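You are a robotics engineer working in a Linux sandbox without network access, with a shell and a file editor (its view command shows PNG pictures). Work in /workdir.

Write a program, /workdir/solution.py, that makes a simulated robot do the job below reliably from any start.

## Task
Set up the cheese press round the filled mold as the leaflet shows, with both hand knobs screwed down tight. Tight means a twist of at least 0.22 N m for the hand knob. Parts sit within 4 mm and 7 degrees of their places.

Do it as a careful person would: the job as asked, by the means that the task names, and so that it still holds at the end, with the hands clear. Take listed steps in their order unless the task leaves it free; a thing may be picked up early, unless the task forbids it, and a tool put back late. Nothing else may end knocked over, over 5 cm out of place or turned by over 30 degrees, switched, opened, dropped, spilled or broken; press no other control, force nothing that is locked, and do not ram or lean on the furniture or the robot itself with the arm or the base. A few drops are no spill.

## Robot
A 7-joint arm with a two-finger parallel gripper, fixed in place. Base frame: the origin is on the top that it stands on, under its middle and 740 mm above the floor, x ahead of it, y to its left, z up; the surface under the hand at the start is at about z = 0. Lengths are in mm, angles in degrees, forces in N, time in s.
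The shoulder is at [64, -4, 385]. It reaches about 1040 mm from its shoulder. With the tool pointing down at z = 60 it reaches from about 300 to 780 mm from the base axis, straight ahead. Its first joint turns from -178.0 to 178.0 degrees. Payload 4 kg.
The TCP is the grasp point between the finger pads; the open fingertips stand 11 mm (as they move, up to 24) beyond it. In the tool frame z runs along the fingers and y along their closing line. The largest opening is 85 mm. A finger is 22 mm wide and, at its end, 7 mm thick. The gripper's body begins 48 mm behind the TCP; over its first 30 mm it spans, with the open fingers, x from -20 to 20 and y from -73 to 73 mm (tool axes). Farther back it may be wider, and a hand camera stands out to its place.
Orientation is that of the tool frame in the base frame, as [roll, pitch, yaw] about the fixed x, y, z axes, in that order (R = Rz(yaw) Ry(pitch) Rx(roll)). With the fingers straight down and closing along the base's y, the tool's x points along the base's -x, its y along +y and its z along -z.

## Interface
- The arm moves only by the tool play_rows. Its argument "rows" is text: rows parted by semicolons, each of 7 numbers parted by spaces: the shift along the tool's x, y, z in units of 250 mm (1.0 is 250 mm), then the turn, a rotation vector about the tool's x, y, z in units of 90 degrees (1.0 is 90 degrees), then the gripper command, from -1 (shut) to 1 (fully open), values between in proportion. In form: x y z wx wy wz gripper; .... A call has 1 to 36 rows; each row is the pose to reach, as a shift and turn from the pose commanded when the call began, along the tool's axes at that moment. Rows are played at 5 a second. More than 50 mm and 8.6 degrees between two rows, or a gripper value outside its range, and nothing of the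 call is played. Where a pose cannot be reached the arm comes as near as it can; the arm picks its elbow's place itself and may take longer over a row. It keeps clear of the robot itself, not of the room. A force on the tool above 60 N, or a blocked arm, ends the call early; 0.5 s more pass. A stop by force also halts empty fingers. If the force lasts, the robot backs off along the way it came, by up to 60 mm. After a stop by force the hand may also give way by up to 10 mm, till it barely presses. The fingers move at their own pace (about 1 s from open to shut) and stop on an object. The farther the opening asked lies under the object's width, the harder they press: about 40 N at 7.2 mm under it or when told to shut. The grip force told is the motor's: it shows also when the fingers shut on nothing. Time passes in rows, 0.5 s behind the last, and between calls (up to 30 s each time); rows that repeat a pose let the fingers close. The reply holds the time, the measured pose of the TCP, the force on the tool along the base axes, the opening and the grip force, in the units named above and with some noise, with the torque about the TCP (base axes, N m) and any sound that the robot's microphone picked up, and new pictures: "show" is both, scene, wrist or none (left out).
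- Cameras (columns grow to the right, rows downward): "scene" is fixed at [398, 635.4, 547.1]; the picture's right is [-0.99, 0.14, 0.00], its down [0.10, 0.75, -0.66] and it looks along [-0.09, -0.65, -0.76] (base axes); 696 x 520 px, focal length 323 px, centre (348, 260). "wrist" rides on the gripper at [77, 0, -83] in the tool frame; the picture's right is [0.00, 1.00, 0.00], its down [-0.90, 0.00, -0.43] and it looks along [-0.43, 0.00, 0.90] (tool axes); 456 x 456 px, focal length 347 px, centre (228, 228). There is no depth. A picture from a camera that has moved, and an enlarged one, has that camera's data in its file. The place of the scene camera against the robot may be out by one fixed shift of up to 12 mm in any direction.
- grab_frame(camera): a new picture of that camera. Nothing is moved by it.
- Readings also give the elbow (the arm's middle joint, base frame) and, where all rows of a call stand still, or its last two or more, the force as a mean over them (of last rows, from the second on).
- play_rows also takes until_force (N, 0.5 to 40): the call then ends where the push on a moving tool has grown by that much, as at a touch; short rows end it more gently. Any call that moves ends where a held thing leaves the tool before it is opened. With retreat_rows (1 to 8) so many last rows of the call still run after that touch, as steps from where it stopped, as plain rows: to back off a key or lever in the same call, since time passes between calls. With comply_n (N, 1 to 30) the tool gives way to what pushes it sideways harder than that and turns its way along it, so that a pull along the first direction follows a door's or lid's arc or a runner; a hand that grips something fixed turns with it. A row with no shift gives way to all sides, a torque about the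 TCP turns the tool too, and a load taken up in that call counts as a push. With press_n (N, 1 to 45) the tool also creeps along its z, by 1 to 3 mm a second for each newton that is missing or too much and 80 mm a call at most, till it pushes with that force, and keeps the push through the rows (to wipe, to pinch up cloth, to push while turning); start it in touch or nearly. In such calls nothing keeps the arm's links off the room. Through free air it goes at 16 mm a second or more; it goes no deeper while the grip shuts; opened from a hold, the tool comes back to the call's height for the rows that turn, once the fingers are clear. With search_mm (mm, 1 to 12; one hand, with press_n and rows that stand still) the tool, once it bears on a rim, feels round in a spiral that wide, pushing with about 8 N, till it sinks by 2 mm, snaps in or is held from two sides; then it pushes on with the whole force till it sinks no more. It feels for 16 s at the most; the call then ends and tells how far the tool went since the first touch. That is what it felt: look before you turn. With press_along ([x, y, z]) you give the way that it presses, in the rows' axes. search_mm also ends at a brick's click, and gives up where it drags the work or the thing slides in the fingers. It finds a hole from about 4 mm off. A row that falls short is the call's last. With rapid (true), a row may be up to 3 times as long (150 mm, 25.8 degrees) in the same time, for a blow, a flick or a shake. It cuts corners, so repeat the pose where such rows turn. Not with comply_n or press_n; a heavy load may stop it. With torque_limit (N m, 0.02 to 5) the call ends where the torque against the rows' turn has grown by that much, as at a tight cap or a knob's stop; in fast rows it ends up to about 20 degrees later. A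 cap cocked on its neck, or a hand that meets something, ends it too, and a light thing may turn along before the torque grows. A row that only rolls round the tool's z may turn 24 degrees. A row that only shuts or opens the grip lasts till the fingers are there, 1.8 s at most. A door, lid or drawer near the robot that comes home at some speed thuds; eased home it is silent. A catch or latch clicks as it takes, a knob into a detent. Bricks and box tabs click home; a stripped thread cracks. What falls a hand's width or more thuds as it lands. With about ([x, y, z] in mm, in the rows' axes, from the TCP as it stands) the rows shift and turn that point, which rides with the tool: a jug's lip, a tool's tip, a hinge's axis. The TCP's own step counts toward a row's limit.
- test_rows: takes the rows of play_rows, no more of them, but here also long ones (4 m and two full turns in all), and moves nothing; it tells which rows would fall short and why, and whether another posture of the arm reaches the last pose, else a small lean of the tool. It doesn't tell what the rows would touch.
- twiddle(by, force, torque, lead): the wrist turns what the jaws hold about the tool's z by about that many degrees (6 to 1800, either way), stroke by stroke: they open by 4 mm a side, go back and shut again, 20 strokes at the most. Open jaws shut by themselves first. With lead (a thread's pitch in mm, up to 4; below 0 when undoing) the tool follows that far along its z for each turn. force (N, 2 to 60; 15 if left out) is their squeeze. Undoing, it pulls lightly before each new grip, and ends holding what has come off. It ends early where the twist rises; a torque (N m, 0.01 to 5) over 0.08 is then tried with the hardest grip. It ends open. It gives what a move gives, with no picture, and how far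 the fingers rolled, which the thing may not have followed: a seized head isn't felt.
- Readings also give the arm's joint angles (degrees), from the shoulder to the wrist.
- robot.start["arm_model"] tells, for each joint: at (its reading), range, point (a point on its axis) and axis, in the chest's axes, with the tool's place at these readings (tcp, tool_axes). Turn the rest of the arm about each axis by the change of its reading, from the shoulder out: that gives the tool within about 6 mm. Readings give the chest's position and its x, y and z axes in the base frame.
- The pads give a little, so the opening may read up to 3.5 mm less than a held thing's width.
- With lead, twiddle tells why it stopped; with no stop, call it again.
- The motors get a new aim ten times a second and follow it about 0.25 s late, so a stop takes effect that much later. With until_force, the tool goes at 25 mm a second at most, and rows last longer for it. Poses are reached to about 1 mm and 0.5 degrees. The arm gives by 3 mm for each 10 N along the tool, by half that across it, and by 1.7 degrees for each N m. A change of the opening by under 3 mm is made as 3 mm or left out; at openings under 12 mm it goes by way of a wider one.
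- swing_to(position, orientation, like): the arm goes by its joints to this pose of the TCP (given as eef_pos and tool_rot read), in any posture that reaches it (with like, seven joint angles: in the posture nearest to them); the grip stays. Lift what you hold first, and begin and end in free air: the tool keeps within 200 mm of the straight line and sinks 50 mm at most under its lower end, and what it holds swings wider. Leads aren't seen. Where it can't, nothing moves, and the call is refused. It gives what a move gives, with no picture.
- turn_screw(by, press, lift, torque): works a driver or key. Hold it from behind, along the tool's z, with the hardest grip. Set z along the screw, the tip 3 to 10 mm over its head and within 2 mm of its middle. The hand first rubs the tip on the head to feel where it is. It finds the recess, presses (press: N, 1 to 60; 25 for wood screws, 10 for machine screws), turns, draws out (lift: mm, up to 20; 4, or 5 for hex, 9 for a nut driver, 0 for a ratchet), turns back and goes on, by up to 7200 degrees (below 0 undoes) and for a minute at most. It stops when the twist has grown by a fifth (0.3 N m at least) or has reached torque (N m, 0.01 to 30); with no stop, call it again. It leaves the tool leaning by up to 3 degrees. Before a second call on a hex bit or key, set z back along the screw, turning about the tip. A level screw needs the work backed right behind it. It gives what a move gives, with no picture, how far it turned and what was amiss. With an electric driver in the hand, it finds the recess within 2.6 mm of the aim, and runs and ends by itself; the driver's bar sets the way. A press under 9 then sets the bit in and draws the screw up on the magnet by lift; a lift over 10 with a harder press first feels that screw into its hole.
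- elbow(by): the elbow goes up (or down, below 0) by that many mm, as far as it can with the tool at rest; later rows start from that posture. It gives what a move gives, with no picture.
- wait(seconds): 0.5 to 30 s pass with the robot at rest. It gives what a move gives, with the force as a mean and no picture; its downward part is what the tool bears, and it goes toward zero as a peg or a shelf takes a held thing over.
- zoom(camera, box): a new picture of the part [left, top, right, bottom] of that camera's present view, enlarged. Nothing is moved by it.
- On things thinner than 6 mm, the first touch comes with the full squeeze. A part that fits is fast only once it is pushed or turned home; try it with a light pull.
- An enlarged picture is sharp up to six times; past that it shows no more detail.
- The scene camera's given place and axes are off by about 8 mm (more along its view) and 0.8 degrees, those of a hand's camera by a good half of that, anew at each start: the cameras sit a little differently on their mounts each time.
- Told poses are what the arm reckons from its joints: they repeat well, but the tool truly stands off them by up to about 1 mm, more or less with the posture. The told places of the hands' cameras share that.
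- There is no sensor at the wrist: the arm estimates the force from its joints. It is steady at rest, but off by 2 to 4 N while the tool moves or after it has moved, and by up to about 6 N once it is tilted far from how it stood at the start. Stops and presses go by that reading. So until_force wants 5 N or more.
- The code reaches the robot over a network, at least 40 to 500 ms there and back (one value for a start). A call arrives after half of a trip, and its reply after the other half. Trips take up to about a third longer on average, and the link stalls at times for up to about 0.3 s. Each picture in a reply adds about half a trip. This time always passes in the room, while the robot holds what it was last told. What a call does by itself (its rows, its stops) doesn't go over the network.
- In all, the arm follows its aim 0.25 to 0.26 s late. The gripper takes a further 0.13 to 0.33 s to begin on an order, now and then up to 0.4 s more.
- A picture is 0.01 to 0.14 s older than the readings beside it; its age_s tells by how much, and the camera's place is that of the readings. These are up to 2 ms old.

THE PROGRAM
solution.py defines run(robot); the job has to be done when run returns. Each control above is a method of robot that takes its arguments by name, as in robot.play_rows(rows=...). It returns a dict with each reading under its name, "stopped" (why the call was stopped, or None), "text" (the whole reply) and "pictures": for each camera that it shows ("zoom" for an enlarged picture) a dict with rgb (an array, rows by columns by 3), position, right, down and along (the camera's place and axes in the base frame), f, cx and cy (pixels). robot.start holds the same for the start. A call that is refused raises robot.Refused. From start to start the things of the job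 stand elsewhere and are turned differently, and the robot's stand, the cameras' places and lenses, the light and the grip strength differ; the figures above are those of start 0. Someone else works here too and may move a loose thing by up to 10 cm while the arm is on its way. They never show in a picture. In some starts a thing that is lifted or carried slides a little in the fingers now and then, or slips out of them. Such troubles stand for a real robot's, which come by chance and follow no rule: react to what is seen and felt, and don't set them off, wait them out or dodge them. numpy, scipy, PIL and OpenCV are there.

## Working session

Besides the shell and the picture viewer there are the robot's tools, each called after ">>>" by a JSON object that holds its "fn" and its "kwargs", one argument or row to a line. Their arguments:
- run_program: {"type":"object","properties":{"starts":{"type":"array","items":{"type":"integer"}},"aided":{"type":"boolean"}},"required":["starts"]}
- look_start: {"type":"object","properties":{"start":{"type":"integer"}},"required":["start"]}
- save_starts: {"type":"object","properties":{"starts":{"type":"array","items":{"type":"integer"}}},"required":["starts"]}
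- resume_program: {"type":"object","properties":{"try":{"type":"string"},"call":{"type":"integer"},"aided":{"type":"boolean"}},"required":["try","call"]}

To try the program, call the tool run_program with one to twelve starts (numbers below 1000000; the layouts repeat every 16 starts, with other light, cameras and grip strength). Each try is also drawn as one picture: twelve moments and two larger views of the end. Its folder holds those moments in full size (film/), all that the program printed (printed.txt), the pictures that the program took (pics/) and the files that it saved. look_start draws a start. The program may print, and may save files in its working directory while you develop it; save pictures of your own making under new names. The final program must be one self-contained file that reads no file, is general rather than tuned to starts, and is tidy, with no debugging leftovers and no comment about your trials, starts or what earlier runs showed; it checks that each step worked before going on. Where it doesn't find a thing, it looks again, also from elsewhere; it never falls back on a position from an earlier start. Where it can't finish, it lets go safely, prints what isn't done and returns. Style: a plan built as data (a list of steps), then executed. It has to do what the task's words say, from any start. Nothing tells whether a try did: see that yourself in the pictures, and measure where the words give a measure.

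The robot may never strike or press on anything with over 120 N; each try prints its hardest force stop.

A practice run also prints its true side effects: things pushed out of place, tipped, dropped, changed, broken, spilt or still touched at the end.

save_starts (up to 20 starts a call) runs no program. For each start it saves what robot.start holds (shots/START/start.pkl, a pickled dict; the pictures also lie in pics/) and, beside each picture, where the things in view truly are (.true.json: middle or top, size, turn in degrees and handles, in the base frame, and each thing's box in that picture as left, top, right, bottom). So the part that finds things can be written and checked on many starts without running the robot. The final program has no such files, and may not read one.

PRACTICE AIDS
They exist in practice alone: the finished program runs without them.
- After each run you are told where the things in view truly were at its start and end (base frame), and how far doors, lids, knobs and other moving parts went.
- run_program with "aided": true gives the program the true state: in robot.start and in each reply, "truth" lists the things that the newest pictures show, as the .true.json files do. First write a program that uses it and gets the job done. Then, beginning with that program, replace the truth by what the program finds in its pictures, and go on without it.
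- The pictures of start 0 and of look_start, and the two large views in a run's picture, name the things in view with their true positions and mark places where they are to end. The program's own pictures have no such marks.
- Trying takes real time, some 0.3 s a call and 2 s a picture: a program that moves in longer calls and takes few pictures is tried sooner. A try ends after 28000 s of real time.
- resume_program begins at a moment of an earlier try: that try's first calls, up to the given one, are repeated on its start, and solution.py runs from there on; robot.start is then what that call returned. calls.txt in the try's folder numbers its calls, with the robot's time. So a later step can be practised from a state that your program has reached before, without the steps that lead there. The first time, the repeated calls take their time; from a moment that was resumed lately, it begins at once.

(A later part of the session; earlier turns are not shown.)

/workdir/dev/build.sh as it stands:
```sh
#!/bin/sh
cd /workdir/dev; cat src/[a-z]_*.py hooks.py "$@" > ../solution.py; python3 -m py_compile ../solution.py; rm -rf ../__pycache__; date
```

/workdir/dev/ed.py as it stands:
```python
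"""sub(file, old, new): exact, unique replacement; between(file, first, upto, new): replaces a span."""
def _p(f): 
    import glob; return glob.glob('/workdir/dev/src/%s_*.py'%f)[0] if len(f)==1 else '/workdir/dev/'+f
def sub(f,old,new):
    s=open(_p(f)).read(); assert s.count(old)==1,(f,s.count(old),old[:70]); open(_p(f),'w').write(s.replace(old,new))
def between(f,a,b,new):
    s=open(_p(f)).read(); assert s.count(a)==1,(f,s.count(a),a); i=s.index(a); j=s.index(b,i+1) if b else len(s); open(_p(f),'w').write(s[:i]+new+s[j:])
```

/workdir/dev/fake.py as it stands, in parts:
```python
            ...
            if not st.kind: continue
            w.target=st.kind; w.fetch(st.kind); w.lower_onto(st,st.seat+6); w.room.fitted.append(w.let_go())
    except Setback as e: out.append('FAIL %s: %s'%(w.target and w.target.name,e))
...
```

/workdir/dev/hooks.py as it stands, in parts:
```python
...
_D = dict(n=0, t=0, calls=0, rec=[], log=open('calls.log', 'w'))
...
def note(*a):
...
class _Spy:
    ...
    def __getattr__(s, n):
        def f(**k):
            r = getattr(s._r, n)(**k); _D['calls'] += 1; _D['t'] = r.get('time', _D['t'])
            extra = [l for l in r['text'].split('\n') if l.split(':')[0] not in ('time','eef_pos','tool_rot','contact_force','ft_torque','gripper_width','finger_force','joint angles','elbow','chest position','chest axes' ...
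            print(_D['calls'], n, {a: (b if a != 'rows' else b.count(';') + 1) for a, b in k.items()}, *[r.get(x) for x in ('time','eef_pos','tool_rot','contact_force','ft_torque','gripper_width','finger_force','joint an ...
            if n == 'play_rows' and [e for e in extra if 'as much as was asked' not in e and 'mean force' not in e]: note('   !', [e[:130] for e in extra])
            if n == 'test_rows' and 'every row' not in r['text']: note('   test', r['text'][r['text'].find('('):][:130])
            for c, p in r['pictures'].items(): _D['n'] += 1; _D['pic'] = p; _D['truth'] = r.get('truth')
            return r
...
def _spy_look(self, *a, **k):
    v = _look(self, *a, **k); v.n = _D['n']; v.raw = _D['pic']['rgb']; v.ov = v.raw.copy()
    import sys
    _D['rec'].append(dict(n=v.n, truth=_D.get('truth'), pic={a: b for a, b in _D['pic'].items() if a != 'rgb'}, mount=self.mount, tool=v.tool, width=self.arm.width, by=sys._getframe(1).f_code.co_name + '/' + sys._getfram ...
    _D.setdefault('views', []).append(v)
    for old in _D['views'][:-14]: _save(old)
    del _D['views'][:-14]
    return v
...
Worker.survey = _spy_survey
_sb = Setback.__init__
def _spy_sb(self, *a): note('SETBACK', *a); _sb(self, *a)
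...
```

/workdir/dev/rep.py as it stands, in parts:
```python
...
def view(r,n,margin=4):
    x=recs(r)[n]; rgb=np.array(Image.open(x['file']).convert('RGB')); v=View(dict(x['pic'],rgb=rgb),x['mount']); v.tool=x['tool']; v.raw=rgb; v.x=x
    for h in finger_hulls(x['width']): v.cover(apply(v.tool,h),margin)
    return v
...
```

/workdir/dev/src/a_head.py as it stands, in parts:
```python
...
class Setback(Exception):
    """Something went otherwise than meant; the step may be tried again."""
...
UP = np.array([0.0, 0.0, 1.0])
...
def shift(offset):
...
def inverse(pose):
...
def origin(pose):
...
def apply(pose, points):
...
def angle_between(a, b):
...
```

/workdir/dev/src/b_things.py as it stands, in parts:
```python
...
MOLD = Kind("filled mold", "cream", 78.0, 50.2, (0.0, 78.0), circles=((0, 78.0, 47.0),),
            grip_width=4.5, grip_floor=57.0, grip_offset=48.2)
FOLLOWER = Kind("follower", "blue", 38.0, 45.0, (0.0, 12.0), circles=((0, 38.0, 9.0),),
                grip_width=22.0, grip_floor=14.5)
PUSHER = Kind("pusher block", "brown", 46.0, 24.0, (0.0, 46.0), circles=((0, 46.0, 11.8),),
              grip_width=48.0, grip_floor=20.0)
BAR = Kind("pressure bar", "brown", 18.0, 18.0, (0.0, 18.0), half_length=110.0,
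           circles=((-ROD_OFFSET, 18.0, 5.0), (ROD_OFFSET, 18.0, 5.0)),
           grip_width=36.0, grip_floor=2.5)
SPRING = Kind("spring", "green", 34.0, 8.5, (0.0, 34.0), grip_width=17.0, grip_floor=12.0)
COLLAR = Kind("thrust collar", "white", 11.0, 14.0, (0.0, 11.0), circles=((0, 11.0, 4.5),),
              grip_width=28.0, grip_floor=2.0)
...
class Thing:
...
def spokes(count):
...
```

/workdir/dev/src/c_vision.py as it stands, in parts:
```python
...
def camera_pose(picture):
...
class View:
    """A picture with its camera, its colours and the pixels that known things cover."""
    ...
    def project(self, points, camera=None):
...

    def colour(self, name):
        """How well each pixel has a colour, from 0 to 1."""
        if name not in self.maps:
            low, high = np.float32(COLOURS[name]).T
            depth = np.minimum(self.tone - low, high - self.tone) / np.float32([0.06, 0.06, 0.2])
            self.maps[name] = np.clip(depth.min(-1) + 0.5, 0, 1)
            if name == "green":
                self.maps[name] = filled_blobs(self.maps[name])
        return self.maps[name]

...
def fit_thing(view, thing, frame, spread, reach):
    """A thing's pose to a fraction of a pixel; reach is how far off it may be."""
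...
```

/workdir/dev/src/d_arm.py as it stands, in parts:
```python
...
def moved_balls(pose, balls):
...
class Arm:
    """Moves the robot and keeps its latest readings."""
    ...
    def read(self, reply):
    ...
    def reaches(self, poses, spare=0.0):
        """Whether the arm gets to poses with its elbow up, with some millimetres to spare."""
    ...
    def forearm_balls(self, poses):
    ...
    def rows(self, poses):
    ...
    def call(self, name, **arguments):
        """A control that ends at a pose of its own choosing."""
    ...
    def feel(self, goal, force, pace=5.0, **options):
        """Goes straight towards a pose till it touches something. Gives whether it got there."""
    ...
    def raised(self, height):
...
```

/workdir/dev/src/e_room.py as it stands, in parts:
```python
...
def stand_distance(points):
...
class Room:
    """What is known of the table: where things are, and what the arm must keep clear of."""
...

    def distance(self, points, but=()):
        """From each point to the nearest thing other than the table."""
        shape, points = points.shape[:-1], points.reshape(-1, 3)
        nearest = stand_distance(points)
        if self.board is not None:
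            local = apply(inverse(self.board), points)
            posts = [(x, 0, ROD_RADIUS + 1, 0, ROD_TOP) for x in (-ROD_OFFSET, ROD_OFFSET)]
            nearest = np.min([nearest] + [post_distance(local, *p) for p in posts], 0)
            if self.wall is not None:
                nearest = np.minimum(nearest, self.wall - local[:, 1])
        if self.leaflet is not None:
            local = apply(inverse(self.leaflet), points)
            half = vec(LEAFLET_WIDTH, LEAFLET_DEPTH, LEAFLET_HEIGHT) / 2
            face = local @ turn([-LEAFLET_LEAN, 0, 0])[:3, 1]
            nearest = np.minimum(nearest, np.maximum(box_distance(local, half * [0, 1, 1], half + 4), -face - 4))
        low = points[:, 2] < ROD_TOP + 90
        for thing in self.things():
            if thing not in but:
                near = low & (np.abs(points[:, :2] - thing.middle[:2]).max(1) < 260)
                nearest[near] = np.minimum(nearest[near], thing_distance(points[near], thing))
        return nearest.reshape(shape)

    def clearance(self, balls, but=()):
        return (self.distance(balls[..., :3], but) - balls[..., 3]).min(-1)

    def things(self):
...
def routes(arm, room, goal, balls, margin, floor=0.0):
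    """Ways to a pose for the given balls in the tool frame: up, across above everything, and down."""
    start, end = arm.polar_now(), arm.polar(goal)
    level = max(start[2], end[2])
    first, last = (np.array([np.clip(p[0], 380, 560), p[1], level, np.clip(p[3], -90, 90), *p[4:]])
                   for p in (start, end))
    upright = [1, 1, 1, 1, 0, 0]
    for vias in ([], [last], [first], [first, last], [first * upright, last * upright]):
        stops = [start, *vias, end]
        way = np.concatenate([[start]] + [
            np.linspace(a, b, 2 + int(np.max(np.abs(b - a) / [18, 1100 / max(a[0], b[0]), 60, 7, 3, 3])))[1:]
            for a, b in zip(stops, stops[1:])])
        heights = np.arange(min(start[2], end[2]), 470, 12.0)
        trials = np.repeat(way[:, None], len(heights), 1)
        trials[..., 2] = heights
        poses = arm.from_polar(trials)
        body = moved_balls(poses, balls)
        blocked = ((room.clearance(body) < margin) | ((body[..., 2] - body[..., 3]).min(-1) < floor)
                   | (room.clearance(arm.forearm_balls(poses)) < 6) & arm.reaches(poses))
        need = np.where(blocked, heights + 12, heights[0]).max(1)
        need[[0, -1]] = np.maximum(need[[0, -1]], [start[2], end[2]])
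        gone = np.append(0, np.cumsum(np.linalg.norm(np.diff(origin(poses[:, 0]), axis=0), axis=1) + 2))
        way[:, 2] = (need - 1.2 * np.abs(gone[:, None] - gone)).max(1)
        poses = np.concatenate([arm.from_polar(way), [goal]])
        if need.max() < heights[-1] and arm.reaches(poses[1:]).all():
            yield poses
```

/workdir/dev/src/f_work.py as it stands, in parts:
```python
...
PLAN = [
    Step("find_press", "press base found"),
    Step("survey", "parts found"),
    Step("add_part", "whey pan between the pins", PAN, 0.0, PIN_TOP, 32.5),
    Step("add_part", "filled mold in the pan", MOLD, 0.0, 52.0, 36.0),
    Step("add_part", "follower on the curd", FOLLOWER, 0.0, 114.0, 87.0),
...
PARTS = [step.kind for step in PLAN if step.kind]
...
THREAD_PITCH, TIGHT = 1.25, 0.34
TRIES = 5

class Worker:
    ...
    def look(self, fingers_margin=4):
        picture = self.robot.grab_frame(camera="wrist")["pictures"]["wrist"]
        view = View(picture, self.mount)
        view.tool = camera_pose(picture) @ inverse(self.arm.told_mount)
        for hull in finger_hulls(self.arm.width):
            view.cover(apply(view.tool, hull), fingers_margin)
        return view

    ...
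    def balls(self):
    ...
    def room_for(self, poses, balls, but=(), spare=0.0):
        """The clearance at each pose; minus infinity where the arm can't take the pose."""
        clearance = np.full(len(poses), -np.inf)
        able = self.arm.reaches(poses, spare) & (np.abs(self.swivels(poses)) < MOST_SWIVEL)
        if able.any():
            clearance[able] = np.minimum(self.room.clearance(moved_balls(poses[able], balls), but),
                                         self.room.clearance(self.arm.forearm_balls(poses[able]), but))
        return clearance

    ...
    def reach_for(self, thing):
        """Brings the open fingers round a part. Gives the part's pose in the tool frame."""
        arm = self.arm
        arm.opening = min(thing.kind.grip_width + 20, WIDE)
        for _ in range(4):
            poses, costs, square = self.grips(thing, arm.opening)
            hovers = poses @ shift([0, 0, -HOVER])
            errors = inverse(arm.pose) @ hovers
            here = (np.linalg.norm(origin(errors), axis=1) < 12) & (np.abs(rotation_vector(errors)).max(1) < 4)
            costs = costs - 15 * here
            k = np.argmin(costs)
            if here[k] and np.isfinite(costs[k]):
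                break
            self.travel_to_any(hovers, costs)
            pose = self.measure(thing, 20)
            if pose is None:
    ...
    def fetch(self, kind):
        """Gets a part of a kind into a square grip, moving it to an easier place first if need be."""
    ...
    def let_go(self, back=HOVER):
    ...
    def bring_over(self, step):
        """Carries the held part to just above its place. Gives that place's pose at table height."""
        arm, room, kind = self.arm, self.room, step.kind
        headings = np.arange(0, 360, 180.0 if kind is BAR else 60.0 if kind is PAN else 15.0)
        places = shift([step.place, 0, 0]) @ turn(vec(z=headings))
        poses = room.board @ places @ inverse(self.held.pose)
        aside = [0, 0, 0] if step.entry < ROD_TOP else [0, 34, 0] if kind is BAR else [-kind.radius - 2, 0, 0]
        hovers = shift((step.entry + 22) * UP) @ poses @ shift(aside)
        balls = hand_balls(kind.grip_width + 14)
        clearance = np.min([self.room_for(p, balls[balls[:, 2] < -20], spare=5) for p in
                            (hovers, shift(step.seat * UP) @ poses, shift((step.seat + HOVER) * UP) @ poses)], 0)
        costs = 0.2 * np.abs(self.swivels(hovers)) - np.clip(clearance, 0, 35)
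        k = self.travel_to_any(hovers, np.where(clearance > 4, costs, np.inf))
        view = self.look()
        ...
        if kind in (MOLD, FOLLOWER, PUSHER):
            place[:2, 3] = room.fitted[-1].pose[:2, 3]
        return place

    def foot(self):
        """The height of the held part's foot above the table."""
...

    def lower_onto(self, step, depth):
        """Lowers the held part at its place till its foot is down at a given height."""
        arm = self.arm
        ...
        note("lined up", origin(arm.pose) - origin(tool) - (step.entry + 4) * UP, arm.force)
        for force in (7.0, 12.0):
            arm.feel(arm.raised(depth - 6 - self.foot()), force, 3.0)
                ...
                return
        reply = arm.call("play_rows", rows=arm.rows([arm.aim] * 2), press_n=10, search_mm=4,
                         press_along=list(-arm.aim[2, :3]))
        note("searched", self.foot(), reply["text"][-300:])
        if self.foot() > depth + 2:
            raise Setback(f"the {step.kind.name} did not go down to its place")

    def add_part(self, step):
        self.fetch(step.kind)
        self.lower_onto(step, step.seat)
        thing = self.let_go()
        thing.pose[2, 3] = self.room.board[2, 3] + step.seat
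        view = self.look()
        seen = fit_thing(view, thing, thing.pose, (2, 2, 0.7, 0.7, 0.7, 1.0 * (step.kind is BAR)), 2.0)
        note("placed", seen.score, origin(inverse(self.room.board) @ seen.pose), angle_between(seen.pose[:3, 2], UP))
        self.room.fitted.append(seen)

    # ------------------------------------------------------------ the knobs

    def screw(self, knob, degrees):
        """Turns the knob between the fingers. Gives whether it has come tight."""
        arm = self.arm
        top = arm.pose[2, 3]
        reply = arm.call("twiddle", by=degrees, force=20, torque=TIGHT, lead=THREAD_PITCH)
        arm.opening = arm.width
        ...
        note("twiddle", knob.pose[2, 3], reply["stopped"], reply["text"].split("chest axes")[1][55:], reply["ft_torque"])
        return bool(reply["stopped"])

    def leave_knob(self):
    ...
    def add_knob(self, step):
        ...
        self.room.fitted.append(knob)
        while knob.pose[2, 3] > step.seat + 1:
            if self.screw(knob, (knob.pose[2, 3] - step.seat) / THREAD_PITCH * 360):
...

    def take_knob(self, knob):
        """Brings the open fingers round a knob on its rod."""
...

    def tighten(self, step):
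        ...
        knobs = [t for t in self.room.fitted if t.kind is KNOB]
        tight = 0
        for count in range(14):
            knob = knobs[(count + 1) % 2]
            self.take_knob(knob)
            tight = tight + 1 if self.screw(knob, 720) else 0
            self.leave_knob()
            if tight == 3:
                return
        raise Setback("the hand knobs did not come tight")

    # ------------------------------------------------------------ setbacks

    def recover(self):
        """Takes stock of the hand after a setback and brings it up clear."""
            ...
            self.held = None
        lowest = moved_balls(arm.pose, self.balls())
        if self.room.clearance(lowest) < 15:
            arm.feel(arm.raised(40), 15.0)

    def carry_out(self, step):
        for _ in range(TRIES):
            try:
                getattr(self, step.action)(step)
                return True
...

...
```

```bash
cd /workdir/dev; cat > /tmp/e.py <<'EOF'
exec(open('/workdir/dev/ed.py').read())
sub('e','''    def distance(self, points, but=()):
        """From each point to the nearest thing other than the table."""
        shape, points = points.shape[:-1], points.reshape(-1, 3)
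        nearest = stand_distance(points)
''','''    def distance(self, points, but=(), stand=True):
        """From each point to the nearest thing other than the table."""
        shape, points = points.shape[:-1], points.reshape(-1, 3)
        nearest = stand_distance(points) if stand else np.full(len(points), 1000.0)
''')
sub('e','''    def clearance(self, balls, but=()):
        return (self.distance(balls[..., :3], but) - balls[..., 3]).min(-1)
''','''    def clearance(self, balls, but=(), stand=True):
        return (self.distance(balls[..., :3], but, stand) - balls[..., 3]).min(-1)
''')
sub('e','(room.clearance(arm.forearm_balls(poses)) < 6) & arm.reaches(poses))','(room.clearance(arm.forearm_balls(poses), stand=False) < 6) & arm.reaches(poses))')
sub('f','self.room.clearance(self.arm.forearm_balls(poses[able]), but))','self.room.clearance(self.arm.forearm_balls(poses[able]), but, False))')
between('f','        view = View(picture, self.mount)\n','        for hull in finger_hulls','''        view = View(picture, self.mount)
        view.tool = camera_pose(picture) @ inverse(self.arm.told_mount)
        onto_readings = shift(origin(self.arm.pose) - origin(view.tool))
        view.tool, view.camera = onto_readings @ view.tool, onto_readings @ view.camera
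''')
# insertion
between('f','        for force in (7.0, 12.0):','        reply = arm.call("play_rows", rows=arm.rows([arm.aim] * 2), press_n=10','''        arm.feel(arm.raised(depth - past - self.foot()), 7.0, 3.0)
        note("lowered", self.foot(), (origin(arm.pose) - origin(tool))[:2], arm.force)
        if self.foot() < depth + 2.5:
            return
''')
sub('f','''    def lower_onto(self, step, depth):
        """Lowers the held part at its place till its foot is down at a given height."""''','''    def lower_onto(self, step, depth, past=6.0):
        """Lowers the held part at its place till its foot is down at a given height."""''')
sub('f','''press_n=10, search_mm=4,
                         press_along=list(-arm.aim[2, :3]))
        note("searched", self.foot(), reply["text"][-300:])
        if self.foot() > depth + 2:''','''press_n=9, search_mm=4)
        note("searched", self.foot())
        if self.foot() > depth + 2.5:''')
sub('f','''            place[:2, 3] = room.fitted[-1].pose[:2, 3]
''','''            place[:2, 3] += (room.fitted[-1].pose - place)[:2, 3] * (1.0 if kind is PUSHER else 0.5)
''')
between('f','    def add_part(self, step):','    # ------------------------------------------------------------ the knobs','''    def add_part(self, step):
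        self.fetch(step.kind)
        self.lower_onto(step, step.seat, -1.0 if step.kind in (SPRING, COLLAR) else 6.0)
        thing = self.let_go()
        thing.pose[2, 3] = self.room.board[2, 3] + step.seat
        view = self.look()
        if step.kind is FOLLOWER:
            view.keep_only(apply(self.room.fitted[-1].pose, spokes(32) * 45.5 + MOLD.height * UP))
        seen = fit_thing(view, thing, thing.pose, (1, 1, 0.3, 0.3, 0.3, 1.0 * (step.kind is BAR)), 2.0)
        note("placed", seen.score, origin(inverse(self.room.board) @ thing.pose), origin(inverse(self.room.board) @ seen.pose), angle_between(seen.pose[:3, 2], UP))
        self.room.fitted.append(seen)

''')
sub('c','''    def colour(self, name):''','''    def keep_only(self, points):
        """Leaves out the pixels outside the hull of some points."""
        hull = cv2.convexHull(np.round(self.project(points)).astype(np.int32))
        self.clear *= cv2.fillConvexPoly(np.zeros_like(self.clear), hull, 1)

    def colour(self, name):''')
sub('f','PIN_TOP, 32.5)','PIN_TOP, 33.0)'); sub('f','52.0, 36.0)','53.0, 37.0)')
sub('f','by=degrees, force','by=float(np.clip(degrees, 90, 1800)), force')
between('f','        while knob.pose[2, 3] > step.seat + 1:','    def take_knob','''        self.screw(knob, 360)
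        self.leave_knob()

''')
between('f','        tight = 0\n','        raise Setback("the hand knobs did not come tight")','''        tight = 0
        for count in range(14):
            knob, other = knobs[(count + 1) % 2], knobs[count % 2]
            goal = min(other.pose[2, 3], knob.pose[2, 3], 208) - THREAD_PITCH
            self.take_knob(knob)
            stopped = False
            while not stopped and knob.pose[2, 3] > goal + 0.4:
                stopped = self.screw(knob, (knob.pose[2, 3] - goal) / THREAD_PITCH * 360)
            tight = tight + 1 if stopped else 0
            self.leave_knob()
            if tight == 3:
                return
''')
sub('f','''        return bool(reply["stopped"])''','''        return bool(reply["stopped"]) or len(reply["text"].split("chest axes")[1].split("\\n")) > 4''')
sub('f','''        lowest = moved_balls(arm.pose, self.balls())
        if self.room.clearance(lowest) < 15:
            arm.feel(arm.raised(40), 15.0)
''','''        for _ in range(4):
            if self.room.clearance(moved_balls(arm.pose, self.balls())) < 10:
                arm.feel(arm.raised(30), 12.0)
''')
sub('hooks.py',"""            r = getattr(s._r, n)(**k); _D['calls'] += 1;""","""            try: r = getattr(s._r, n)(**k)
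            except s.Refused as e: note('REFUSED', n, str(e)[:200]); raise
            _D['calls'] += 1;""")
sub('hooks.py',"""dict(n=v.n, truth""","""dict(n=v.n, camera=v.camera, truth""")
sub('rep.py',"v.tool=x['tool'];","v.tool=x['tool']; v.camera=x.get('camera',v.camera);")
sub('hooks.py',"""_sb = Setback.__init__""","""_co = Worker.carry_out
def _spy_co(self, step):
    T = lambda t: t and (t.kind.name, t.pose, t.score); r = self.room
    _pk.dump(dict(index=PLAN.index(step), arm={k: v for k, v in vars(self.arm).items() if k != 'robot'}, room=dict(vars(r), loose=[T(t) for t in r.loose], fitted=[T(t) for t in r.fitted]), held=T(self.held), rest={k: v for k, v in vars(self).items() if k not in ('robot', 'arm', 'room', 'held', 'overviews')}), open('state%03d.pkl' % _D['calls'], 'wb'))
    return _co(self, step)
Worker.carry_out = _spy_co
def resumed(robot, file):
    s = _pk.load(open(file, 'rb')); K = {k.name: k for k in PARTS}; T = lambda t: t and Thing(K[t[0]], t[1], t[2])
    w = Worker.__new__(Worker); w.robot = robot; w.arm = Arm.__new__(Arm); vars(w.arm).update(s['arm'], robot=robot); w.room = Room()
    vars(w.room).update(s['room'], loose=[T(t) for t in s['room']['loose']], fitted=[T(t) for t in s['room']['fitted']]); vars(w).update(s['rest'], held=T(s['held']), overviews=[])
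    return w, s['index']
_sb = Setback.__init__""")
sub('fake.py','w.lower_onto(st,st.seat+6)','w.lower_onto(st,st.seat,0)')
EOF
python3 /tmp/e.py && sh build.sh && (OMP_NUM_THREADS=1 python3 fake.py 9 12 & OMP_NUM_THREADS=1 python3 fake.py 14 0; wait)
```

```text
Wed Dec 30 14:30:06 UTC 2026
9 t335 cpu5 [' block r163 lean20 sw3 d274']
14 t369 cpu5 ['spring r608 lean20 sw-29 d704', 'spring r820 lean20 sw3 d716', 'd knob r242 lean20 sw-10 d352']
0 t333 cpu5 ['re bar r731 lean4 sw-20 d712']
12 t320 cpu5 []
```

```bash
cd /workdir/dev; cat > /tmp/e.py <<'EOF'
exec(open('/workdir/dev/ed.py').read())
sub('f','.split("\\n")) > 4','.strip().split("\\n")) > 3')
sub('f','''        for _ in range(TRIES):
            try:
''','''        fitted = len(self.room.fitted)
        for _ in range(TRIES):
            if len(self.room.fitted) > fitted:
                return True
            try:
''')
sub('f','TRIES = 5','TRIES = 3')
EOF
python3 /tmp/e.py && sh build.sh
```

```text
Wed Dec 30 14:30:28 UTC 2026
```

>>> {"fn": "run_program", "kwargs": {
  "starts": [0,1,2,3,4,6,8,9,11,13,14,15],
  "aided": true
}}

```text
start 0: the program ran to its end; ended at 159 s after 74 calls; force stops 0; side effects: none; picture: runs/013_start0/film.png
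truly, at the start (base frame, mm): whey pan middle [130.0, 309.0, 10.0], turned 7.0 degrees; filled cheese mold middle [-65.0, 380.0, 39.0], turned -105.0 degrees; follower middle [464.0, 148.0, 19.0], turned 159.0 degrees; pusher block middle [691.0, 122.0, 23.0], turned -43.0 degrees; pressure bar middle [712.0, 418.0, 9.0], turned -166.0 degrees; press spring middle [569.0, 491.0, 17.0], turned 154.0 degrees; thrust collar middle [435.0, 481.0, 6.0], turned -13.0 degrees; press spring middle [548.0, 62.0, 17.0], turned -52.0 degrees; thrust collar middle [627.0, 211.0, 6.0], turned -150.0 degrees; hand knob middle [193.0, 568.0, 12.0], turned -84.0 degrees; hand knob middle [282.0, 541.0, 12.0], turned 31.0 degrees; cheese press base middle [372.0, 360.0, 108.0], turned 0.0 degrees
truly, at the end (base frame, mm): whey pan middle [130.0, 309.0, 10.0], turned 7.0 degrees; filled cheese mold middle [-65.0, 380.0, 39.0], turned -105.0 degrees; follower middle [464.0, 148.0, 19.0], turned 159.0 degrees; pusher block middle [691.0, 122.0, 23.0], turned -43.0 degrees; pressure bar middle [712.0, 418.0, 9.0], turned -166.0 degrees; press spring middle [569.0, 491.0, 17.0], turned 154.0 degrees; thrust collar middle [435.0, 481.0, 6.0], turned -13.0 degrees; press spring middle [548.0, 62.0, 17.0], turned -52.0 degrees; thrust collar middle [627.0, 211.0, 6.0], turned -150.0 degrees; hand knob middle [193.0, 568.0, 12.0], turned -84.0 degrees; hand knob middle [282.0, 541.0, 12.0], turned 31.0 degrees
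Not done: press base found; parts found; whey pan between the pins; filled mold in the pan; follower on the curd; pusher block on the follower; pressure bar over both rods; spring on the first rod; spring on the second rod; thrust collar on the first rod; thrust collar on the second rod; hand knob screwed onto the first rod; hand knob screwed onto the second rod; both hand knobs tight.

start 1: the program ran to its end; ended at 184 s after 74 calls; force stops 0; side effects: none; picture: runs/013_start1/film.png
truly, at the start (base frame, mm): whey pan middle [169.0, 586.0, 10.0], turned -99.0 degrees; filled cheese mold middle [538.0, 499.0, 39.0], turned 25.0 degrees; follower middle [138.0, 293.0, 19.0], turned -116.0 degrees; pusher block middle [298.0, 47.0, 23.0], turned -134.0 degrees; pressure bar middle [475.0, 172.0, 9.0], turned 76.0 degrees; press spring middle [208.0, 483.0, 17.0], turned -178.0 degrees; thrust collar middle [411.0, -72.0, 6.0], turned -4.0 degrees; press spring middle [504.0, 312.0, 17.0], turned 142.0 degrees; thrust collar middle [353.0, 172.0, 6.0], turned 82.0 degrees; hand knob middle [388.0, 621.0, 12.0], turned -1.0 degrees; hand knob middle [304.0, 740.0, 12.0], turned -78.0 degrees; cheese press base middle [360.0, 428.0, 108.0], turned -90.0 degrees
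truly, at the end (base frame, mm): whey pan middle [169.0, 586.0, 10.0], turned -99.0 degrees; filled cheese mold middle [538.0, 499.0, 39.0], turned 25.0 degrees; follower middle [138.0, 293.0, 19.0], turned -116.0 degrees; pusher block middle [298.0, 47.0, 23.0], turned -134.0 degrees; pressure bar middle [475.0, 172.0, 9.0], turned 76.0 degrees; press spring middle [208.0, 483.0, 17.0], turned -178.0 degrees; thrust collar middle [411.0, -72.0, 6.0], turned -4.0 degrees; press spring middle [504.0, 312.0, 17.0], turned 142.0 degrees; thrust collar middle [353.0, 172.0, 6.0], turned 82.0 degrees; hand knob middle [388.0, 621.0, 12.0], turned -1.0 degrees; hand knob middle [304.0, 740.0, 12.0], turned -78.0 degrees
Not done: press base found; parts found; whey pan between the pins; filled mold in the pan; follower on the curd; pusher block on the follower; pressure bar over both rods; spring on the first rod; spring on the second rod; thrust collar on the first rod; thrust collar on the second rod; hand knob screwed onto the first rod; hand knob screwed onto the second rod; both hand knobs tight.

start 2: the program ran to its end; ended at 837 s after 289 calls; force stops 0; side effects: none; picture: runs/013_start2/film.png
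truly, at the start (base frame, mm): whey pan middle [91.0, 406.0, 10.0], turned -51.0 degrees; filled cheese mold middle [225.0, 623.0, 39.0], turned -47.0 degrees; follower middle [359.0, -80.0, 19.0], turned -28.0 degrees; pusher block middle [259.0, 40.0, 23.0], turned 81.0 degrees; pressure bar middle [418.0, 304.0, 9.0], turned 120.0 degrees; press spring middle [175.0, 86.0, 17.0], turned 138.0 degrees; thrust collar middle [549.0, -33.0, 6.0], turned -136.0 degrees; press spring middle [528.0, 118.0, 17.0], turned 19.0 degrees; thrust collar middle [697.0, 56.0, 6.0], turned -96.0 degrees; hand knob middle [276.0, 453.0, 12.0], turned -119.0 degrees; hand knob middle [68.0, 599.0, 12.0], turned -154.0 degrees; cheese press base middle [305.0, 204.0, 108.0], turned -45.0 degrees; cheese press leaflet middle [731.0, 227.0, 133.0], turned -44.0 degrees
truly, at the end (base frame, mm): whey pan middle [306.0, 203.0, 43.0], turned -165.0 degrees; filled cheese mold middle [306.0, 204.0, 76.0], turned 13.0 degrees; follower middle [307.0, 205.0, 106.0], turned 2.0 degrees; pusher block middle [308.0, 205.0, 122.0], turned 82.0 degrees; pressure bar middle [306.0, 204.0, 154.0], turned -45.0 degrees; press spring middle [371.0, 140.0, 176.0], turned 171.0 degrees; thrust collar middle [241.0, 267.0, 207.0], turned 116.0 degrees; press spring middle [241.0, 268.0, 185.0], turned -11.0 degrees; thrust collar middle [370.0, 140.0, 199.0], turned -94.0 degrees; hand knob middle [369.0, 140.0, 216.0], turned -20.0 degrees; hand knob middle [242.0, 267.0, 224.0], turned -171.0 degrees; cheese press base middle [305.0, 204.0, 108.0], turned -45.0 degrees; cheese press leaflet middle [731.0, 227.0, 133.0], turned -44.0 degrees
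The cheese press is set up and both hand knobs are tight.

start 3: the program ran to its end; ended at 116 s after 63 calls; force stops 0; side effects: none; picture: runs/013_start3/film.png
truly, at the start (base frame, mm): whey pan middle [229.0, 255.0, 10.0], turned -103.0 degrees; filled cheese mold middle [490.0, 306.0, 39.0], turned 81.0 degrees; follower middle [103.0, -254.0, 19.0], turned -109.0 degrees; pusher block middle [295.0, -182.0, 23.0], turned 127.0 degrees; pressure bar middle [422.0, -319.0, 9.0], turned 65.0 degrees; press spring middle [492.0, -61.0, 17.0], turned -133.0 degrees; thrust collar middle [219.0, -232.0, 6.0], turned 130.0 degrees; press spring middle [554.0, -165.0, 17.0], turned 99.0 degrees; thrust collar middle [276.0, -275.0, 6.0], turned -34.0 degrees; hand knob middle [353.0, 304.0, 12.0], turned -120.0 degrees; hand knob middle [296.0, 417.0, 12.0], turned 84.0 degrees; cheese press base middle [360.0, 28.0, 108.0], turned -90.0 degrees
truly, at the end (base frame, mm): whey pan middle [229.0, 255.0, 10.0], turned -103.0 degrees; filled cheese mold middle [490.0, 306.0, 39.0], turned 81.0 degrees; follower middle [103.0, -254.0, 19.0], turned -109.0 degrees; pusher block middle [295.0, -182.0, 23.0], turned 127.0 degrees; pressure bar middle [422.0, -319.0, 9.0], turned 65.0 degrees; press spring middle [492.0, -61.0, 17.0], turned -133.0 degrees; thrust collar middle [219.0, -232.0, 6.0], turned 130.0 degrees; press spring middle [554.0, -165.0, 17.0], turned 99.0 degrees; thrust collar middle [276.0, -275.0, 6.0], turned -34.0 degrees; hand knob middle [353.0, 304.0, 12.0], turned -120.0 degrees; hand knob middle [296.0, 417.0, 12.0], turned 84.0 degrees
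Not done: press base found; parts found; whey pan between the pins; filled mold in the pan; follower on the curd; pusher block on the follower; pressure bar over both rods; spring on the first rod; spring on the second rod; thrust collar on the first rod; thrust collar on the second rod; hand knob screwed onto the first rod; hand knob screwed onto the second rod; both hand knobs tight.

start 4: the program ran to its end; ended at 160 s after 72 calls; force stops 0; side effects: none; picture: runs/013_start4/film.png
truly, at the start (base frame, mm): whey pan middle [370.0, 146.0, 10.0], turned 123.0 degrees; filled cheese mold middle [631.0, 149.0, 39.0], turned -176.0 degrees; follower middle [428.0, -190.0, 19.0], turned -95.0 degrees; pusher block middle [563.0, -247.0, 23.0], turned 54.0 degrees; pressure bar middle [775.0, -227.0, 9.0], turned -135.0 degrees; press spring middle [893.0, -271.0, 17.0], turned -103.0 degrees; thrust collar middle [511.0, -291.0, 6.0], turned -38.0 degrees; press spring middle [720.0, -86.0, 17.0], turned 91.0 degrees; thrust collar middle [648.0, -127.0, 6.0], turned 163.0 degrees; hand knob middle [311.0, 272.0, 12.0], turned 97.0 degrees; hand knob middle [151.0, 273.0, 12.0], turned 98.0 degrees; cheese press base middle [518.0, -8.0, 108.0], turned -45.0 degrees
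truly, at the end (base frame, mm): whey pan middle [370.0, 146.0, 10.0], turned 123.0 degrees; filled cheese mold middle [631.0, 149.0, 39.0], turned -176.0 degrees; follower middle [428.0, -190.0, 19.0], turned -95.0 degrees; pusher block middle [563.0, -247.0, 23.0], turned 54.0 degrees; pressure bar middle [775.0, -227.0, 9.0], turned -135.0 degrees; press spring middle [893.0, -271.0, 17.0], turned -103.0 degrees; thrust collar middle [511.0, -291.0, 6.0], turned -38.0 degrees; press spring middle [720.0, -86.0, 17.0], turned 91.0 degrees; thrust collar middle [648.0, -127.0, 6.0], turned 163.0 degrees; hand knob middle [311.0, 272.0, 12.0], turned 97.0 degrees; hand knob middle [151.0, 273.0, 12.0], turned 98.0 degrees
Not done: press base found; parts found; whey pan between the pins; filled mold in the pan; follower on the curd; pusher block on the follower; pressure bar over both rods; spring on the first rod; spring on the second rod; thrust collar on the first rod; thrust collar on the second rod; hand knob screwed onto the first rod; hand knob screwed onto the second rod; both hand knobs tight.

start 6: the program ran to its end; ended at 892 s after 312 calls; force stops 0; side effects: none; picture: runs/013_start6/film.png
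truly, at the start (base frame, mm): whey pan middle [332.0, 558.0, 10.0], turned -105.0 degrees; filled cheese mold middle [444.0, 731.0, 39.0], turned -115.0 degrees; follower middle [304.0, 124.0, 19.0], turned 101.0 degrees; pusher block middle [216.0, -28.0, 23.0], turned -17.0 degrees; pressure bar middle [395.0, 6.0, 9.0], turned -164.0 degrees; press spring middle [409.0, 142.0, 17.0], turned 45.0 degrees; thrust collar middle [233.0, 339.0, 6.0], turned -36.0 degrees; press spring middle [463.0, 108.0, 17.0], turned -13.0 degrees; thrust collar middle [314.0, -133.0, 6.0], turned -98.0 degrees; hand knob middle [495.0, 461.0, 12.0], turned 85.0 degrees; hand knob middle [297.0, 695.0, 12.0], turned -135.0 degrees; cheese press leaflet middle [674.0, -19.0, 133.0], turned -88.0 degrees
truly, at the end (base frame, mm): whey pan middle [362.0, 328.0, 43.0], turned -87.0 degrees; filled cheese mold middle [361.0, 328.0, 76.0], turned -101.0 degrees; follower middle [361.0, 328.0, 106.0], turned 116.0 degrees; pusher block middle [361.0, 328.0, 122.0], turned 28.0 degrees; pressure bar middle [360.0, 328.0, 154.0], turned -90.0 degrees; press spring middle [359.0, 419.0, 185.0], turned -17.0 degrees; thrust collar middle [360.0, 237.0, 199.0], turned -160.0 degrees; press spring middle [361.0, 237.0, 176.0], turned 14.0 degrees; thrust collar middle [360.0, 418.0, 207.0], turned 160.0 degrees; hand knob middle [360.0, 418.0, 224.0], turned 98.0 degrees; hand knob middle [360.0, 238.0, 216.0], turned -33.0 degrees; cheese press base middle [360.0, 328.0, 108.0], turned -90.0 degrees
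The cheese press is set up and both hand knobs are tight.

start 8: the program ran to its end; ended at 216 s after 130 calls; force stops 0; side effects: none; picture: runs/013_start8/film.png
truly, at the start (base frame, mm): whey pan middle [169.0, 229.0, 10.0], turned 118.0 degrees; filled cheese mold middle [447.0, 294.0, 39.0], turned 76.0 degrees; follower middle [547.0, -123.0, 19.0], turned -174.0 degrees; pusher block middle [532.0, 116.0, 23.0], turned 58.0 degrees; pressure bar middle [715.0, -78.0, 9.0], turned 110.0 degrees; press spring middle [409.0, -155.0, 17.0], turned 98.0 degrees; thrust collar middle [382.0, -265.0, 6.0], turned -131.0 degrees; press spring middle [278.0, -70.0, 17.0], turned 162.0 degrees; thrust collar middle [486.0, -327.0, 6.0], turned -104.0 degrees; hand knob middle [59.0, 310.0, 12.0], turned 37.0 degrees; hand knob middle [244.0, 378.0, 12.0], turned 35.0 degrees; cheese press base middle [376.0, 62.0, 108.0], turned -45.0 degrees
truly, at the end (base frame, mm): whey pan middle [377.0, 62.0, 43.0], turned -43.0 degrees; filled cheese mold middle [378.0, 62.0, 76.0], turned 2.0 degrees; follower middle [377.0, 62.0, 106.0], turned -144.0 degrees; pusher block middle [378.0, 62.0, 122.0], turned 43.0 degrees; pressure bar middle [667.0, -58.0, 9.0], turned 112.0 degrees; press spring middle [409.0, -155.0, 17.0], turned 98.0 degrees; thrust collar middle [382.0, -265.0, 6.0], turned -131.0 degrees; press spring middle [278.0, -70.0, 17.0], turned 162.0 degrees; thrust collar middle [486.0, -327.0, 6.0], turned -104.0 degrees; hand knob middle [59.0, 310.0, 12.0], turned 37.0 degrees; hand knob middle [244.0, 378.0, 12.0], turned 35.0 degrees; cheese press leaflet middle [810.0, 76.0, 133.0], turned -45.0 degrees; cheese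 press base middle [376.0, 62.0, 108.0], turned -45.0 degrees
Not done: pressure bar over both rods; spring on the first rod; spring on the second rod; thrust collar on the first rod; thrust collar on the second rod; hand knob screwed onto the first rod; hand knob screwed onto the second rod; both hand knobs tight.

start 9: the program ran to its end; ended at 841 s after 283 calls; force stops 0; side effects: none; picture: runs/013_start9/film.png
truly, at the start (base frame, mm): whey pan middle [166.0, 364.0, 10.0], turned -22.0 degrees; filled cheese mold middle [351.0, 519.0, 39.0], turned 164.0 degrees; follower middle [360.0, -128.0, 19.0], turned -164.0 degrees; pusher block middle [220.0, 14.0, 23.0], turned -14.0 degrees; pressure bar middle [699.0, -53.0, 9.0], turned 153.0 degrees; press spring middle [499.0, -81.0, 17.0], turned -98.0 degrees; thrust collar middle [565.0, 147.0, 6.0], turned -27.0 degrees; press spring middle [491.0, 279.0, 17.0], turned 175.0 degrees; thrust collar middle [592.0, -151.0, 6.0], turned 123.0 degrees; hand knob middle [-65.0, 401.0, 12.0], turned -49.0 degrees; hand knob middle [437.0, 309.0, 12.0], turned 130.0 degrees; cheese press base middle [341.0, 168.0, 108.0], turned -45.0 degrees; cheese press leaflet middle [765.0, 205.0, 133.0], turned -46.0 degrees
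truly, at the end (base frame, mm): whey pan middle [342.0, 169.0, 43.0], turned -167.0 degrees; filled cheese mold middle [342.0, 170.0, 76.0], turned 59.0 degrees; follower middle [341.0, 170.0, 106.0], turned -119.0 degrees; pusher block middle [341.0, 170.0, 122.0], turned -13.0 degrees; pressure bar middle [342.0, 168.0, 154.0], turned 135.0 degrees; press spring middle [278.0, 233.0, 184.0], turned -171.0 degrees; thrust collar middle [278.0, 233.0, 207.0], turned 114.0 degrees; press spring middle [405.0, 104.0, 177.0], turned 174.0 degrees; thrust collar middle [404.0, 105.0, 199.0], turned 149.0 degrees; hand knob middle [405.0, 105.0, 216.0], turned 77.0 degrees; hand knob middle [277.0, 232.0, 224.0], turned 29.0 degrees; cheese press base middle [341.0, 168.0, 108.0], turned -45.0 degrees
The cheese press is set up and both hand knobs are tight.

start 11: the program ran to its end; ended at 647 s after 319 calls; force stops 0; side effects: none; picture: runs/013_start11/film.png
truly, at the start (base frame, mm): whey pan middle [766.0, -122.0, 10.0], turned -155.0 degrees; filled cheese mold middle [563.0, -478.0, 39.0], turned -146.0 degrees; follower middle [305.0, -29.0, 19.0], turned -179.0 degrees; pusher block middle [538.0, -84.0, 23.0], turned 53.0 degrees; pressure bar middle [296.0, -404.0, 9.0], turned 179.0 degrees; press spring middle [480.0, -145.0, 17.0], turned 113.0 degrees; thrust collar middle [138.0, -321.0, 6.0], turned -130.0 degrees; press spring middle [144.0, -420.0, 17.0], turned 116.0 degrees; thrust collar middle [278.0, -121.0, 6.0], turned 150.0 degrees; hand knob middle [926.0, -280.0, 12.0], turned -154.0 degrees; hand knob middle [806.0, -449.0, 12.0], turned -42.0 degrees; cheese press base middle [528.0, -260.0, 108.0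], turned 180.0 degrees
truly, at the end (base frame, mm): whey pan middle [529.0, -260.0, 43.0], turned -119.0 degrees; filled cheese mold middle [528.0, -260.0, 76.0], turned -101.0 degrees; follower middle [528.0, -261.0, 106.0], turned 152.0 degrees; pusher block middle [529.0, -261.0, 122.0], turned 23.0 degrees; pressure bar middle [529.0, -259.0, 154.0], turned 180.0 degrees; press spring middle [618.0, -260.0, 180.0], turned 2.0 degrees; thrust collar middle [438.0, -259.0, 202.0], turned -75.0 degrees; press spring middle [439.0, -259.0, 180.0], turned 178.0 degrees; thrust collar middle [618.0, -260.0, 203.0], turned 137.0 degrees; hand knob middle [618.0, -260.0, 225.0], turned 34.0 degrees; hand knob middle [536.0, -431.0, 12.0], turned 100.0 degrees; cheese press base middle [528.0, -260.0, 108.0], turned -180.0 degrees; cheese press leaflet middle [209.0, -592.0, 133.0], turned -179.0 degrees
Not done: hand knob screwed onto the second rod; both hand knobs tight.

start 13: the program ran to its end; ended at 123 s after 63 calls; force stops 0; side effects: none; picture: runs/013_start13/film.png
truly, at the start (base frame, mm): whey pan middle [504.0, 423.0, 10.0], turned -149.0 degrees; filled cheese mold middle [735.0, 126.0, 39.0], turned -60.0 degrees; follower middle [305.0, 167.0, 19.0], turned -130.0 degrees; pusher block middle [168.0, -32.0, 23.0], turned 128.0 degrees; pressure bar middle [383.0, -135.0, 9.0], turned 61.0 degrees; press spring middle [168.0, 201.0, 17.0], turned -167.0 degrees; thrust collar middle [303.0, -52.0, 6.0], turned 179.0 degrees; press spring middle [598.0, 40.0, 17.0], turned -168.0 degrees; thrust collar middle [532.0, -42.0, 6.0], turned -130.0 degrees; hand knob middle [912.0, 445.0, 12.0], turned -135.0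 degrees; hand knob middle [699.0, 334.0, 12.0], turned -5.0 degrees; cheese press base middle [557.0, 190.0, 108.0], turned -135.0 degrees
truly, at the end (base frame, mm): whey pan middle [504.0, 423.0, 10.0], turned -149.0 degrees; filled cheese mold middle [735.0, 126.0, 39.0], turned -60.0 degrees; follower middle [305.0, 167.0, 19.0], turned -130.0 degrees; pusher block middle [168.0, -32.0, 23.0], turned 128.0 degrees; pressure bar middle [383.0, -135.0, 9.0], turned 61.0 degrees; press spring middle [168.0, 201.0, 17.0], turned -167.0 degrees; thrust collar middle [303.0, -52.0, 6.0], turned 179.0 degrees; press spring middle [598.0, 40.0, 17.0], turned -168.0 degrees; thrust collar middle [532.0, -42.0, 6.0], turned -130.0 degrees; hand knob middle [912.0, 445.0, 12.0], turned -135.0 degrees; hand knob middle [699.0, 334.0, 12.0], turned -5.0 degrees
Not done: press base found; parts found; whey pan between the pins; filled mold in the pan; follower on the curd; pusher block on the follower; pressure bar over both rods; spring on the first rod; spring on the second rod; thrust collar on the first rod; thrust collar on the second rod; hand knob screwed onto the first rod; hand knob screwed onto the second rod; both hand knobs tight.

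start 14: the program ran to its end; ended at 133 s after 63 calls; force stops 0; side effects: none; picture: runs/013_start14/film.png
truly, at the start (base frame, mm): whey pan middle [227.0, 532.0, 10.0], turned 52.0 degrees; filled cheese mold middle [396.0, 507.0, 39.0], turned 13.0 degrees; follower middle [470.0, 91.0, 19.0], turned -122.0 degrees; pusher block middle [731.0, 239.0, 23.0], turned -135.0 degrees; pressure bar middle [621.0, 442.0, 9.0], turned -178.0 degrees; press spring middle [578.0, 310.0, 17.0], turned -21.0 degrees; thrust collar middle [659.0, 98.0, 6.0], turned 92.0 degrees; press spring middle [841.0, 264.0, 17.0], turned 172.0 degrees; thrust collar middle [687.0, 49.0, 6.0], turned 75.0 degrees; hand knob middle [22.0, 234.0, 12.0], turned -151.0 degrees; hand knob middle [60.0, 380.0, 12.0], turned 55.0 degrees; cheese press base middle [422.0, 310.0, 108.0], turned 0.0 degrees
truly, at the end (base frame, mm): whey pan middle [227.0, 532.0, 10.0], turned 52.0 degrees; filled cheese mold middle [396.0, 507.0, 39.0], turned 13.0 degrees; follower middle [470.0, 91.0, 19.0], turned -122.0 degrees; pusher block middle [731.0, 239.0, 23.0], turned -135.0 degrees; pressure bar middle [621.0, 442.0, 9.0], turned -178.0 degrees; press spring middle [578.0, 310.0, 17.0], turned -21.0 degrees; thrust collar middle [659.0, 98.0, 6.0], turned 92.0 degrees; press spring middle [841.0, 264.0, 17.0], turned 172.0 degrees; thrust collar middle [687.0, 49.0, 6.0], turned 75.0 degrees; hand knob middle [22.0, 234.0, 12.0], turned -151.0 degrees; hand knob middle [60.0, 380.0, 12.0], turned 55.0 degrees
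Not done: press base found; parts found; whey pan between the pins; filled mold in the pan; follower on the curd; pusher block on the follower; pressure bar over both rods; spring on the first rod; spring on the second rod; thrust collar on the first rod; thrust collar on the second rod; hand knob screwed onto the first rod; hand knob screwed onto the second rod; both hand knobs tight.

start 15: the program ran to its end; ended at 151 s after 72 calls; force stops 0; side effects: none; picture: runs/013_start15/film.png
truly, at the start (base frame, mm): whey pan middle [52.0, 295.0, 10.0], turned -26.0 degrees; filled cheese mold middle [190.0, 576.0, 39.0], turned -53.0 degrees; follower middle [356.0, -32.0, 19.0], turned 46.0 degrees; pusher block middle [172.0, 8.0, 23.0], turned 56.0 degrees; pressure bar middle [402.0, -181.0, 9.0], turned 19.0 degrees; press spring middle [439.0, 42.0, 17.0], turned 6.0 degrees; thrust collar middle [417.0, 279.0, 6.0], turned 123.0 degrees; press spring middle [625.0, 36.0, 17.0], turned 28.0 degrees; thrust collar middle [514.0, 136.0, 6.0], turned -64.0 degrees; hand knob middle [119.0, 499.0, 12.0], turned 135.0 degrees; hand knob middle [150.0, 382.0, 12.0], turned -91.0 degrees; cheese press base middle [305.0, 204.0, 108.0], turned -45.0 degrees; cheese press leaflet middle [743.0, 227.0, 133.0], turned -46.0 degrees
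truly, at the end (base frame, mm): whey pan middle [52.0, 295.0, 10.0], turned -26.0 degrees; filled cheese mold middle [190.0, 576.0, 39.0], turned -53.0 degrees; follower middle [356.0, -32.0, 19.0], turned 46.0 degrees; pusher block middle [172.0, 8.0, 23.0], turned 56.0 degrees; pressure bar middle [402.0, -181.0, 9.0], turned 19.0 degrees; press spring middle [439.0, 42.0, 17.0], turned 6.0 degrees; thrust collar middle [417.0, 279.0, 6.0], turned 123.0 degrees; press spring middle [625.0, 36.0, 17.0], turned 28.0 degrees; thrust collar middle [514.0, 136.0, 6.0], turned -64.0 degrees; hand knob middle [119.0, 499.0, 12.0], turned 135.0 degrees; hand knob middle [150.0, 382.0, 12.0], turned -91.0 degrees
Not done: press base found; parts found; whey pan between the pins; filled mold in the pan; follower on the curd; pusher block on the follower; pressure bar over both rods; spring on the first rod; spring on the second rod; thrust collar on the first rod; thrust collar on the second rod; hand knob screwed onto the first rod; hand knob screwed onto the second rod; both hand knobs tight.
```

```bash
cd /workdir/runs; for s in 0 1 3 4 13 14 15; do echo == $s; cut -c1-150 013_start$s/notes.log | sed -n '2,5p'; done; echo; grep -A40 "STEP hand knob screwed onto the first" 013_start2/notes.log | tr '\n' '~' | sed 's/~\([^[]\)/ | \1/g' | tr '~' '\n' | cut -c1-220 | grep -v "press [01]"
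```

```text
== 0
[49 c23 p8] SETBACK the press base was not found
[103 c48 p16] SETBACK the press base was not found
[157 c73 p24] SETBACK the press base was not found
[159 c74 p24] cpu 6.91
== 1
[56 c23 p8] SETBACK the press base was not found
[118 c48 p16] SETBACK the press base was not found
[181 c73 p24] SETBACK the press base was not found
[184 c74 p24] cpu 8.88
== 3
[38 c20 p7] SETBACK the press base was not found
[76 c41 p14] SETBACK the press base was not found
[115 c62 p21] SETBACK the press base was not found
[116 c63 p21] cpu 4.76
== 4
[52 c23 p8] SETBACK the press base was not found
[105 c47 p16] SETBACK the press base was not found
[157 c71 p24] SETBACK the press base was not found
[160 c72 p24] cpu 7.21
== 13
[38 c20 p7] SETBACK the press base was not found
[80 c41 p14] SETBACK the press base was not found
[122 c62 p21] SETBACK the press base was not found
[123 c63 p21] cpu 8.65
== 14
[40 c20 p7] SETBACK the press base was not found
[86 c41 p14] SETBACK the press base was not found
[130 c62 p21] SETBACK the press base was not found
[133 c63 p21] cpu 8.38
== 15
[44 c23 p8] SETBACK the press base was not found
[96 c47 p16] SETBACK the press base was not found
[149 c71 p24] SETBACK the press base was not found
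[151 c72 p24] cpu 6.94

[364 c218 p51] STEP hand knob screwed onto the first rod
[375 c224 p53] before closing 0.87 [ 0.23  0.05 -0.31]
[377 c225 p53] gripped hand knob 40.5 True
[385 c229 p54] in hand hand knob [0.73 0.74 0.7  0.63] [-0.05  0.16 -0.33] [ 0.21 -0.67 -0.  ]
[390 c233 p54] lined up [-0.33 -0.55 -0.98] [-0.3 -0.7  2.3]
[391 c234 p54] lowered 216.32 [-0.13  0.05] [-1.1  0.4 -1.1]
[396 c235 p54] started 161.8 216.32 215.83 [-4.3 -2.   5.5] [70.7, 15.6, 18.2, 123.6, -6.8, 41.4, -150.0]
[398 c236 p54] pulled False 215.83 [-5.2 -2.6  2.5]
[436 c238 p54] twiddle 214.49 None ingers rolled: 360.0 | strokes: 3 [0.1, -0.14, 0.16]
[443 c241 p54] STEP hand knob screwed onto the second rod
[452 c247 p56] before closing 0.78 [-0.19 -0.28 -0.08]
[455 c248 p56] gripped hand knob 40.5 True
[462 c252 p57] in hand hand knob [0.78 0.74 0.75 0.5 ] [-0.15  0.11  0.51] [0.01 0.58 0.  ]
[464 c254 p57] lined up [-0.29  0.26 -0.2 ] [-0.9 -0.4  1.3]
[466 c255 p57] lowered 215.1 [0.31 0.06] [-2.  -0.5  3.2]
[471 c256 p57] started 156.4 215.1 214.6 [-2.4 -1.3  4.8] [42.7, 18.4, 23.7, 120.4, -10.8, 43.5, -146.3]
[472 c257 p57] pulled False 214.6 [-2.1 -0.8  1.4]
[508 c259 p57] twiddle 213.88 None ingers rolled: 360.0 | strokes: 3 [0.22, -0.11, -0.03]
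[515 c262 p57] STEP both hand knobs tight
[519 c265 p58] knob 0.86 [ 0.12 -0.16 -0.43]
[591 c267 p58] twiddle 212.48 None ingers rolled: 960.0 | strokes: 6 [0.09, 0.07, 0.13]
[655 c268 p58] twiddle 211.78 None ingers rolled: 720.0 | strokes: 5 [0.11, -0.13, 0.16]
[719 c269 p58] twiddle 210.78 None ingers rolled: 720.0 | strokes: 5 [0.13, -0.08, 0.03]
[757 c270 p58] twiddle 211.18 the twist at the wrist rose to the torque asked for ingers rolled: 180.0 | strokes: 4 | stopped: the twist at the wrist rose to the torque asked for [0.2, -0.06, 0.2]
[766 c276 p59] knob 0.83 [-0.01  0.12 -1.16]
[808 c278 p59] twiddle 214.29 the twist at the wrist rose to the torque asked for ingers rolled: 160.0 | strokes: 3 | stopped: the twist at the wrist rose to the torque asked for [0.03, 0.0, 0.17]
[816 c284 p60] knob 0.41 [ 0.11 -0.11  0.7 ]
[833 c286 p60] twiddle 211.68 the twist at the wrist rose to the torque asked for ingers rolled: 1.0 | strokes: 2 | stopped: the twist at the wrist rose to the torque asked for [0.25, 0.07, 0.01]
```

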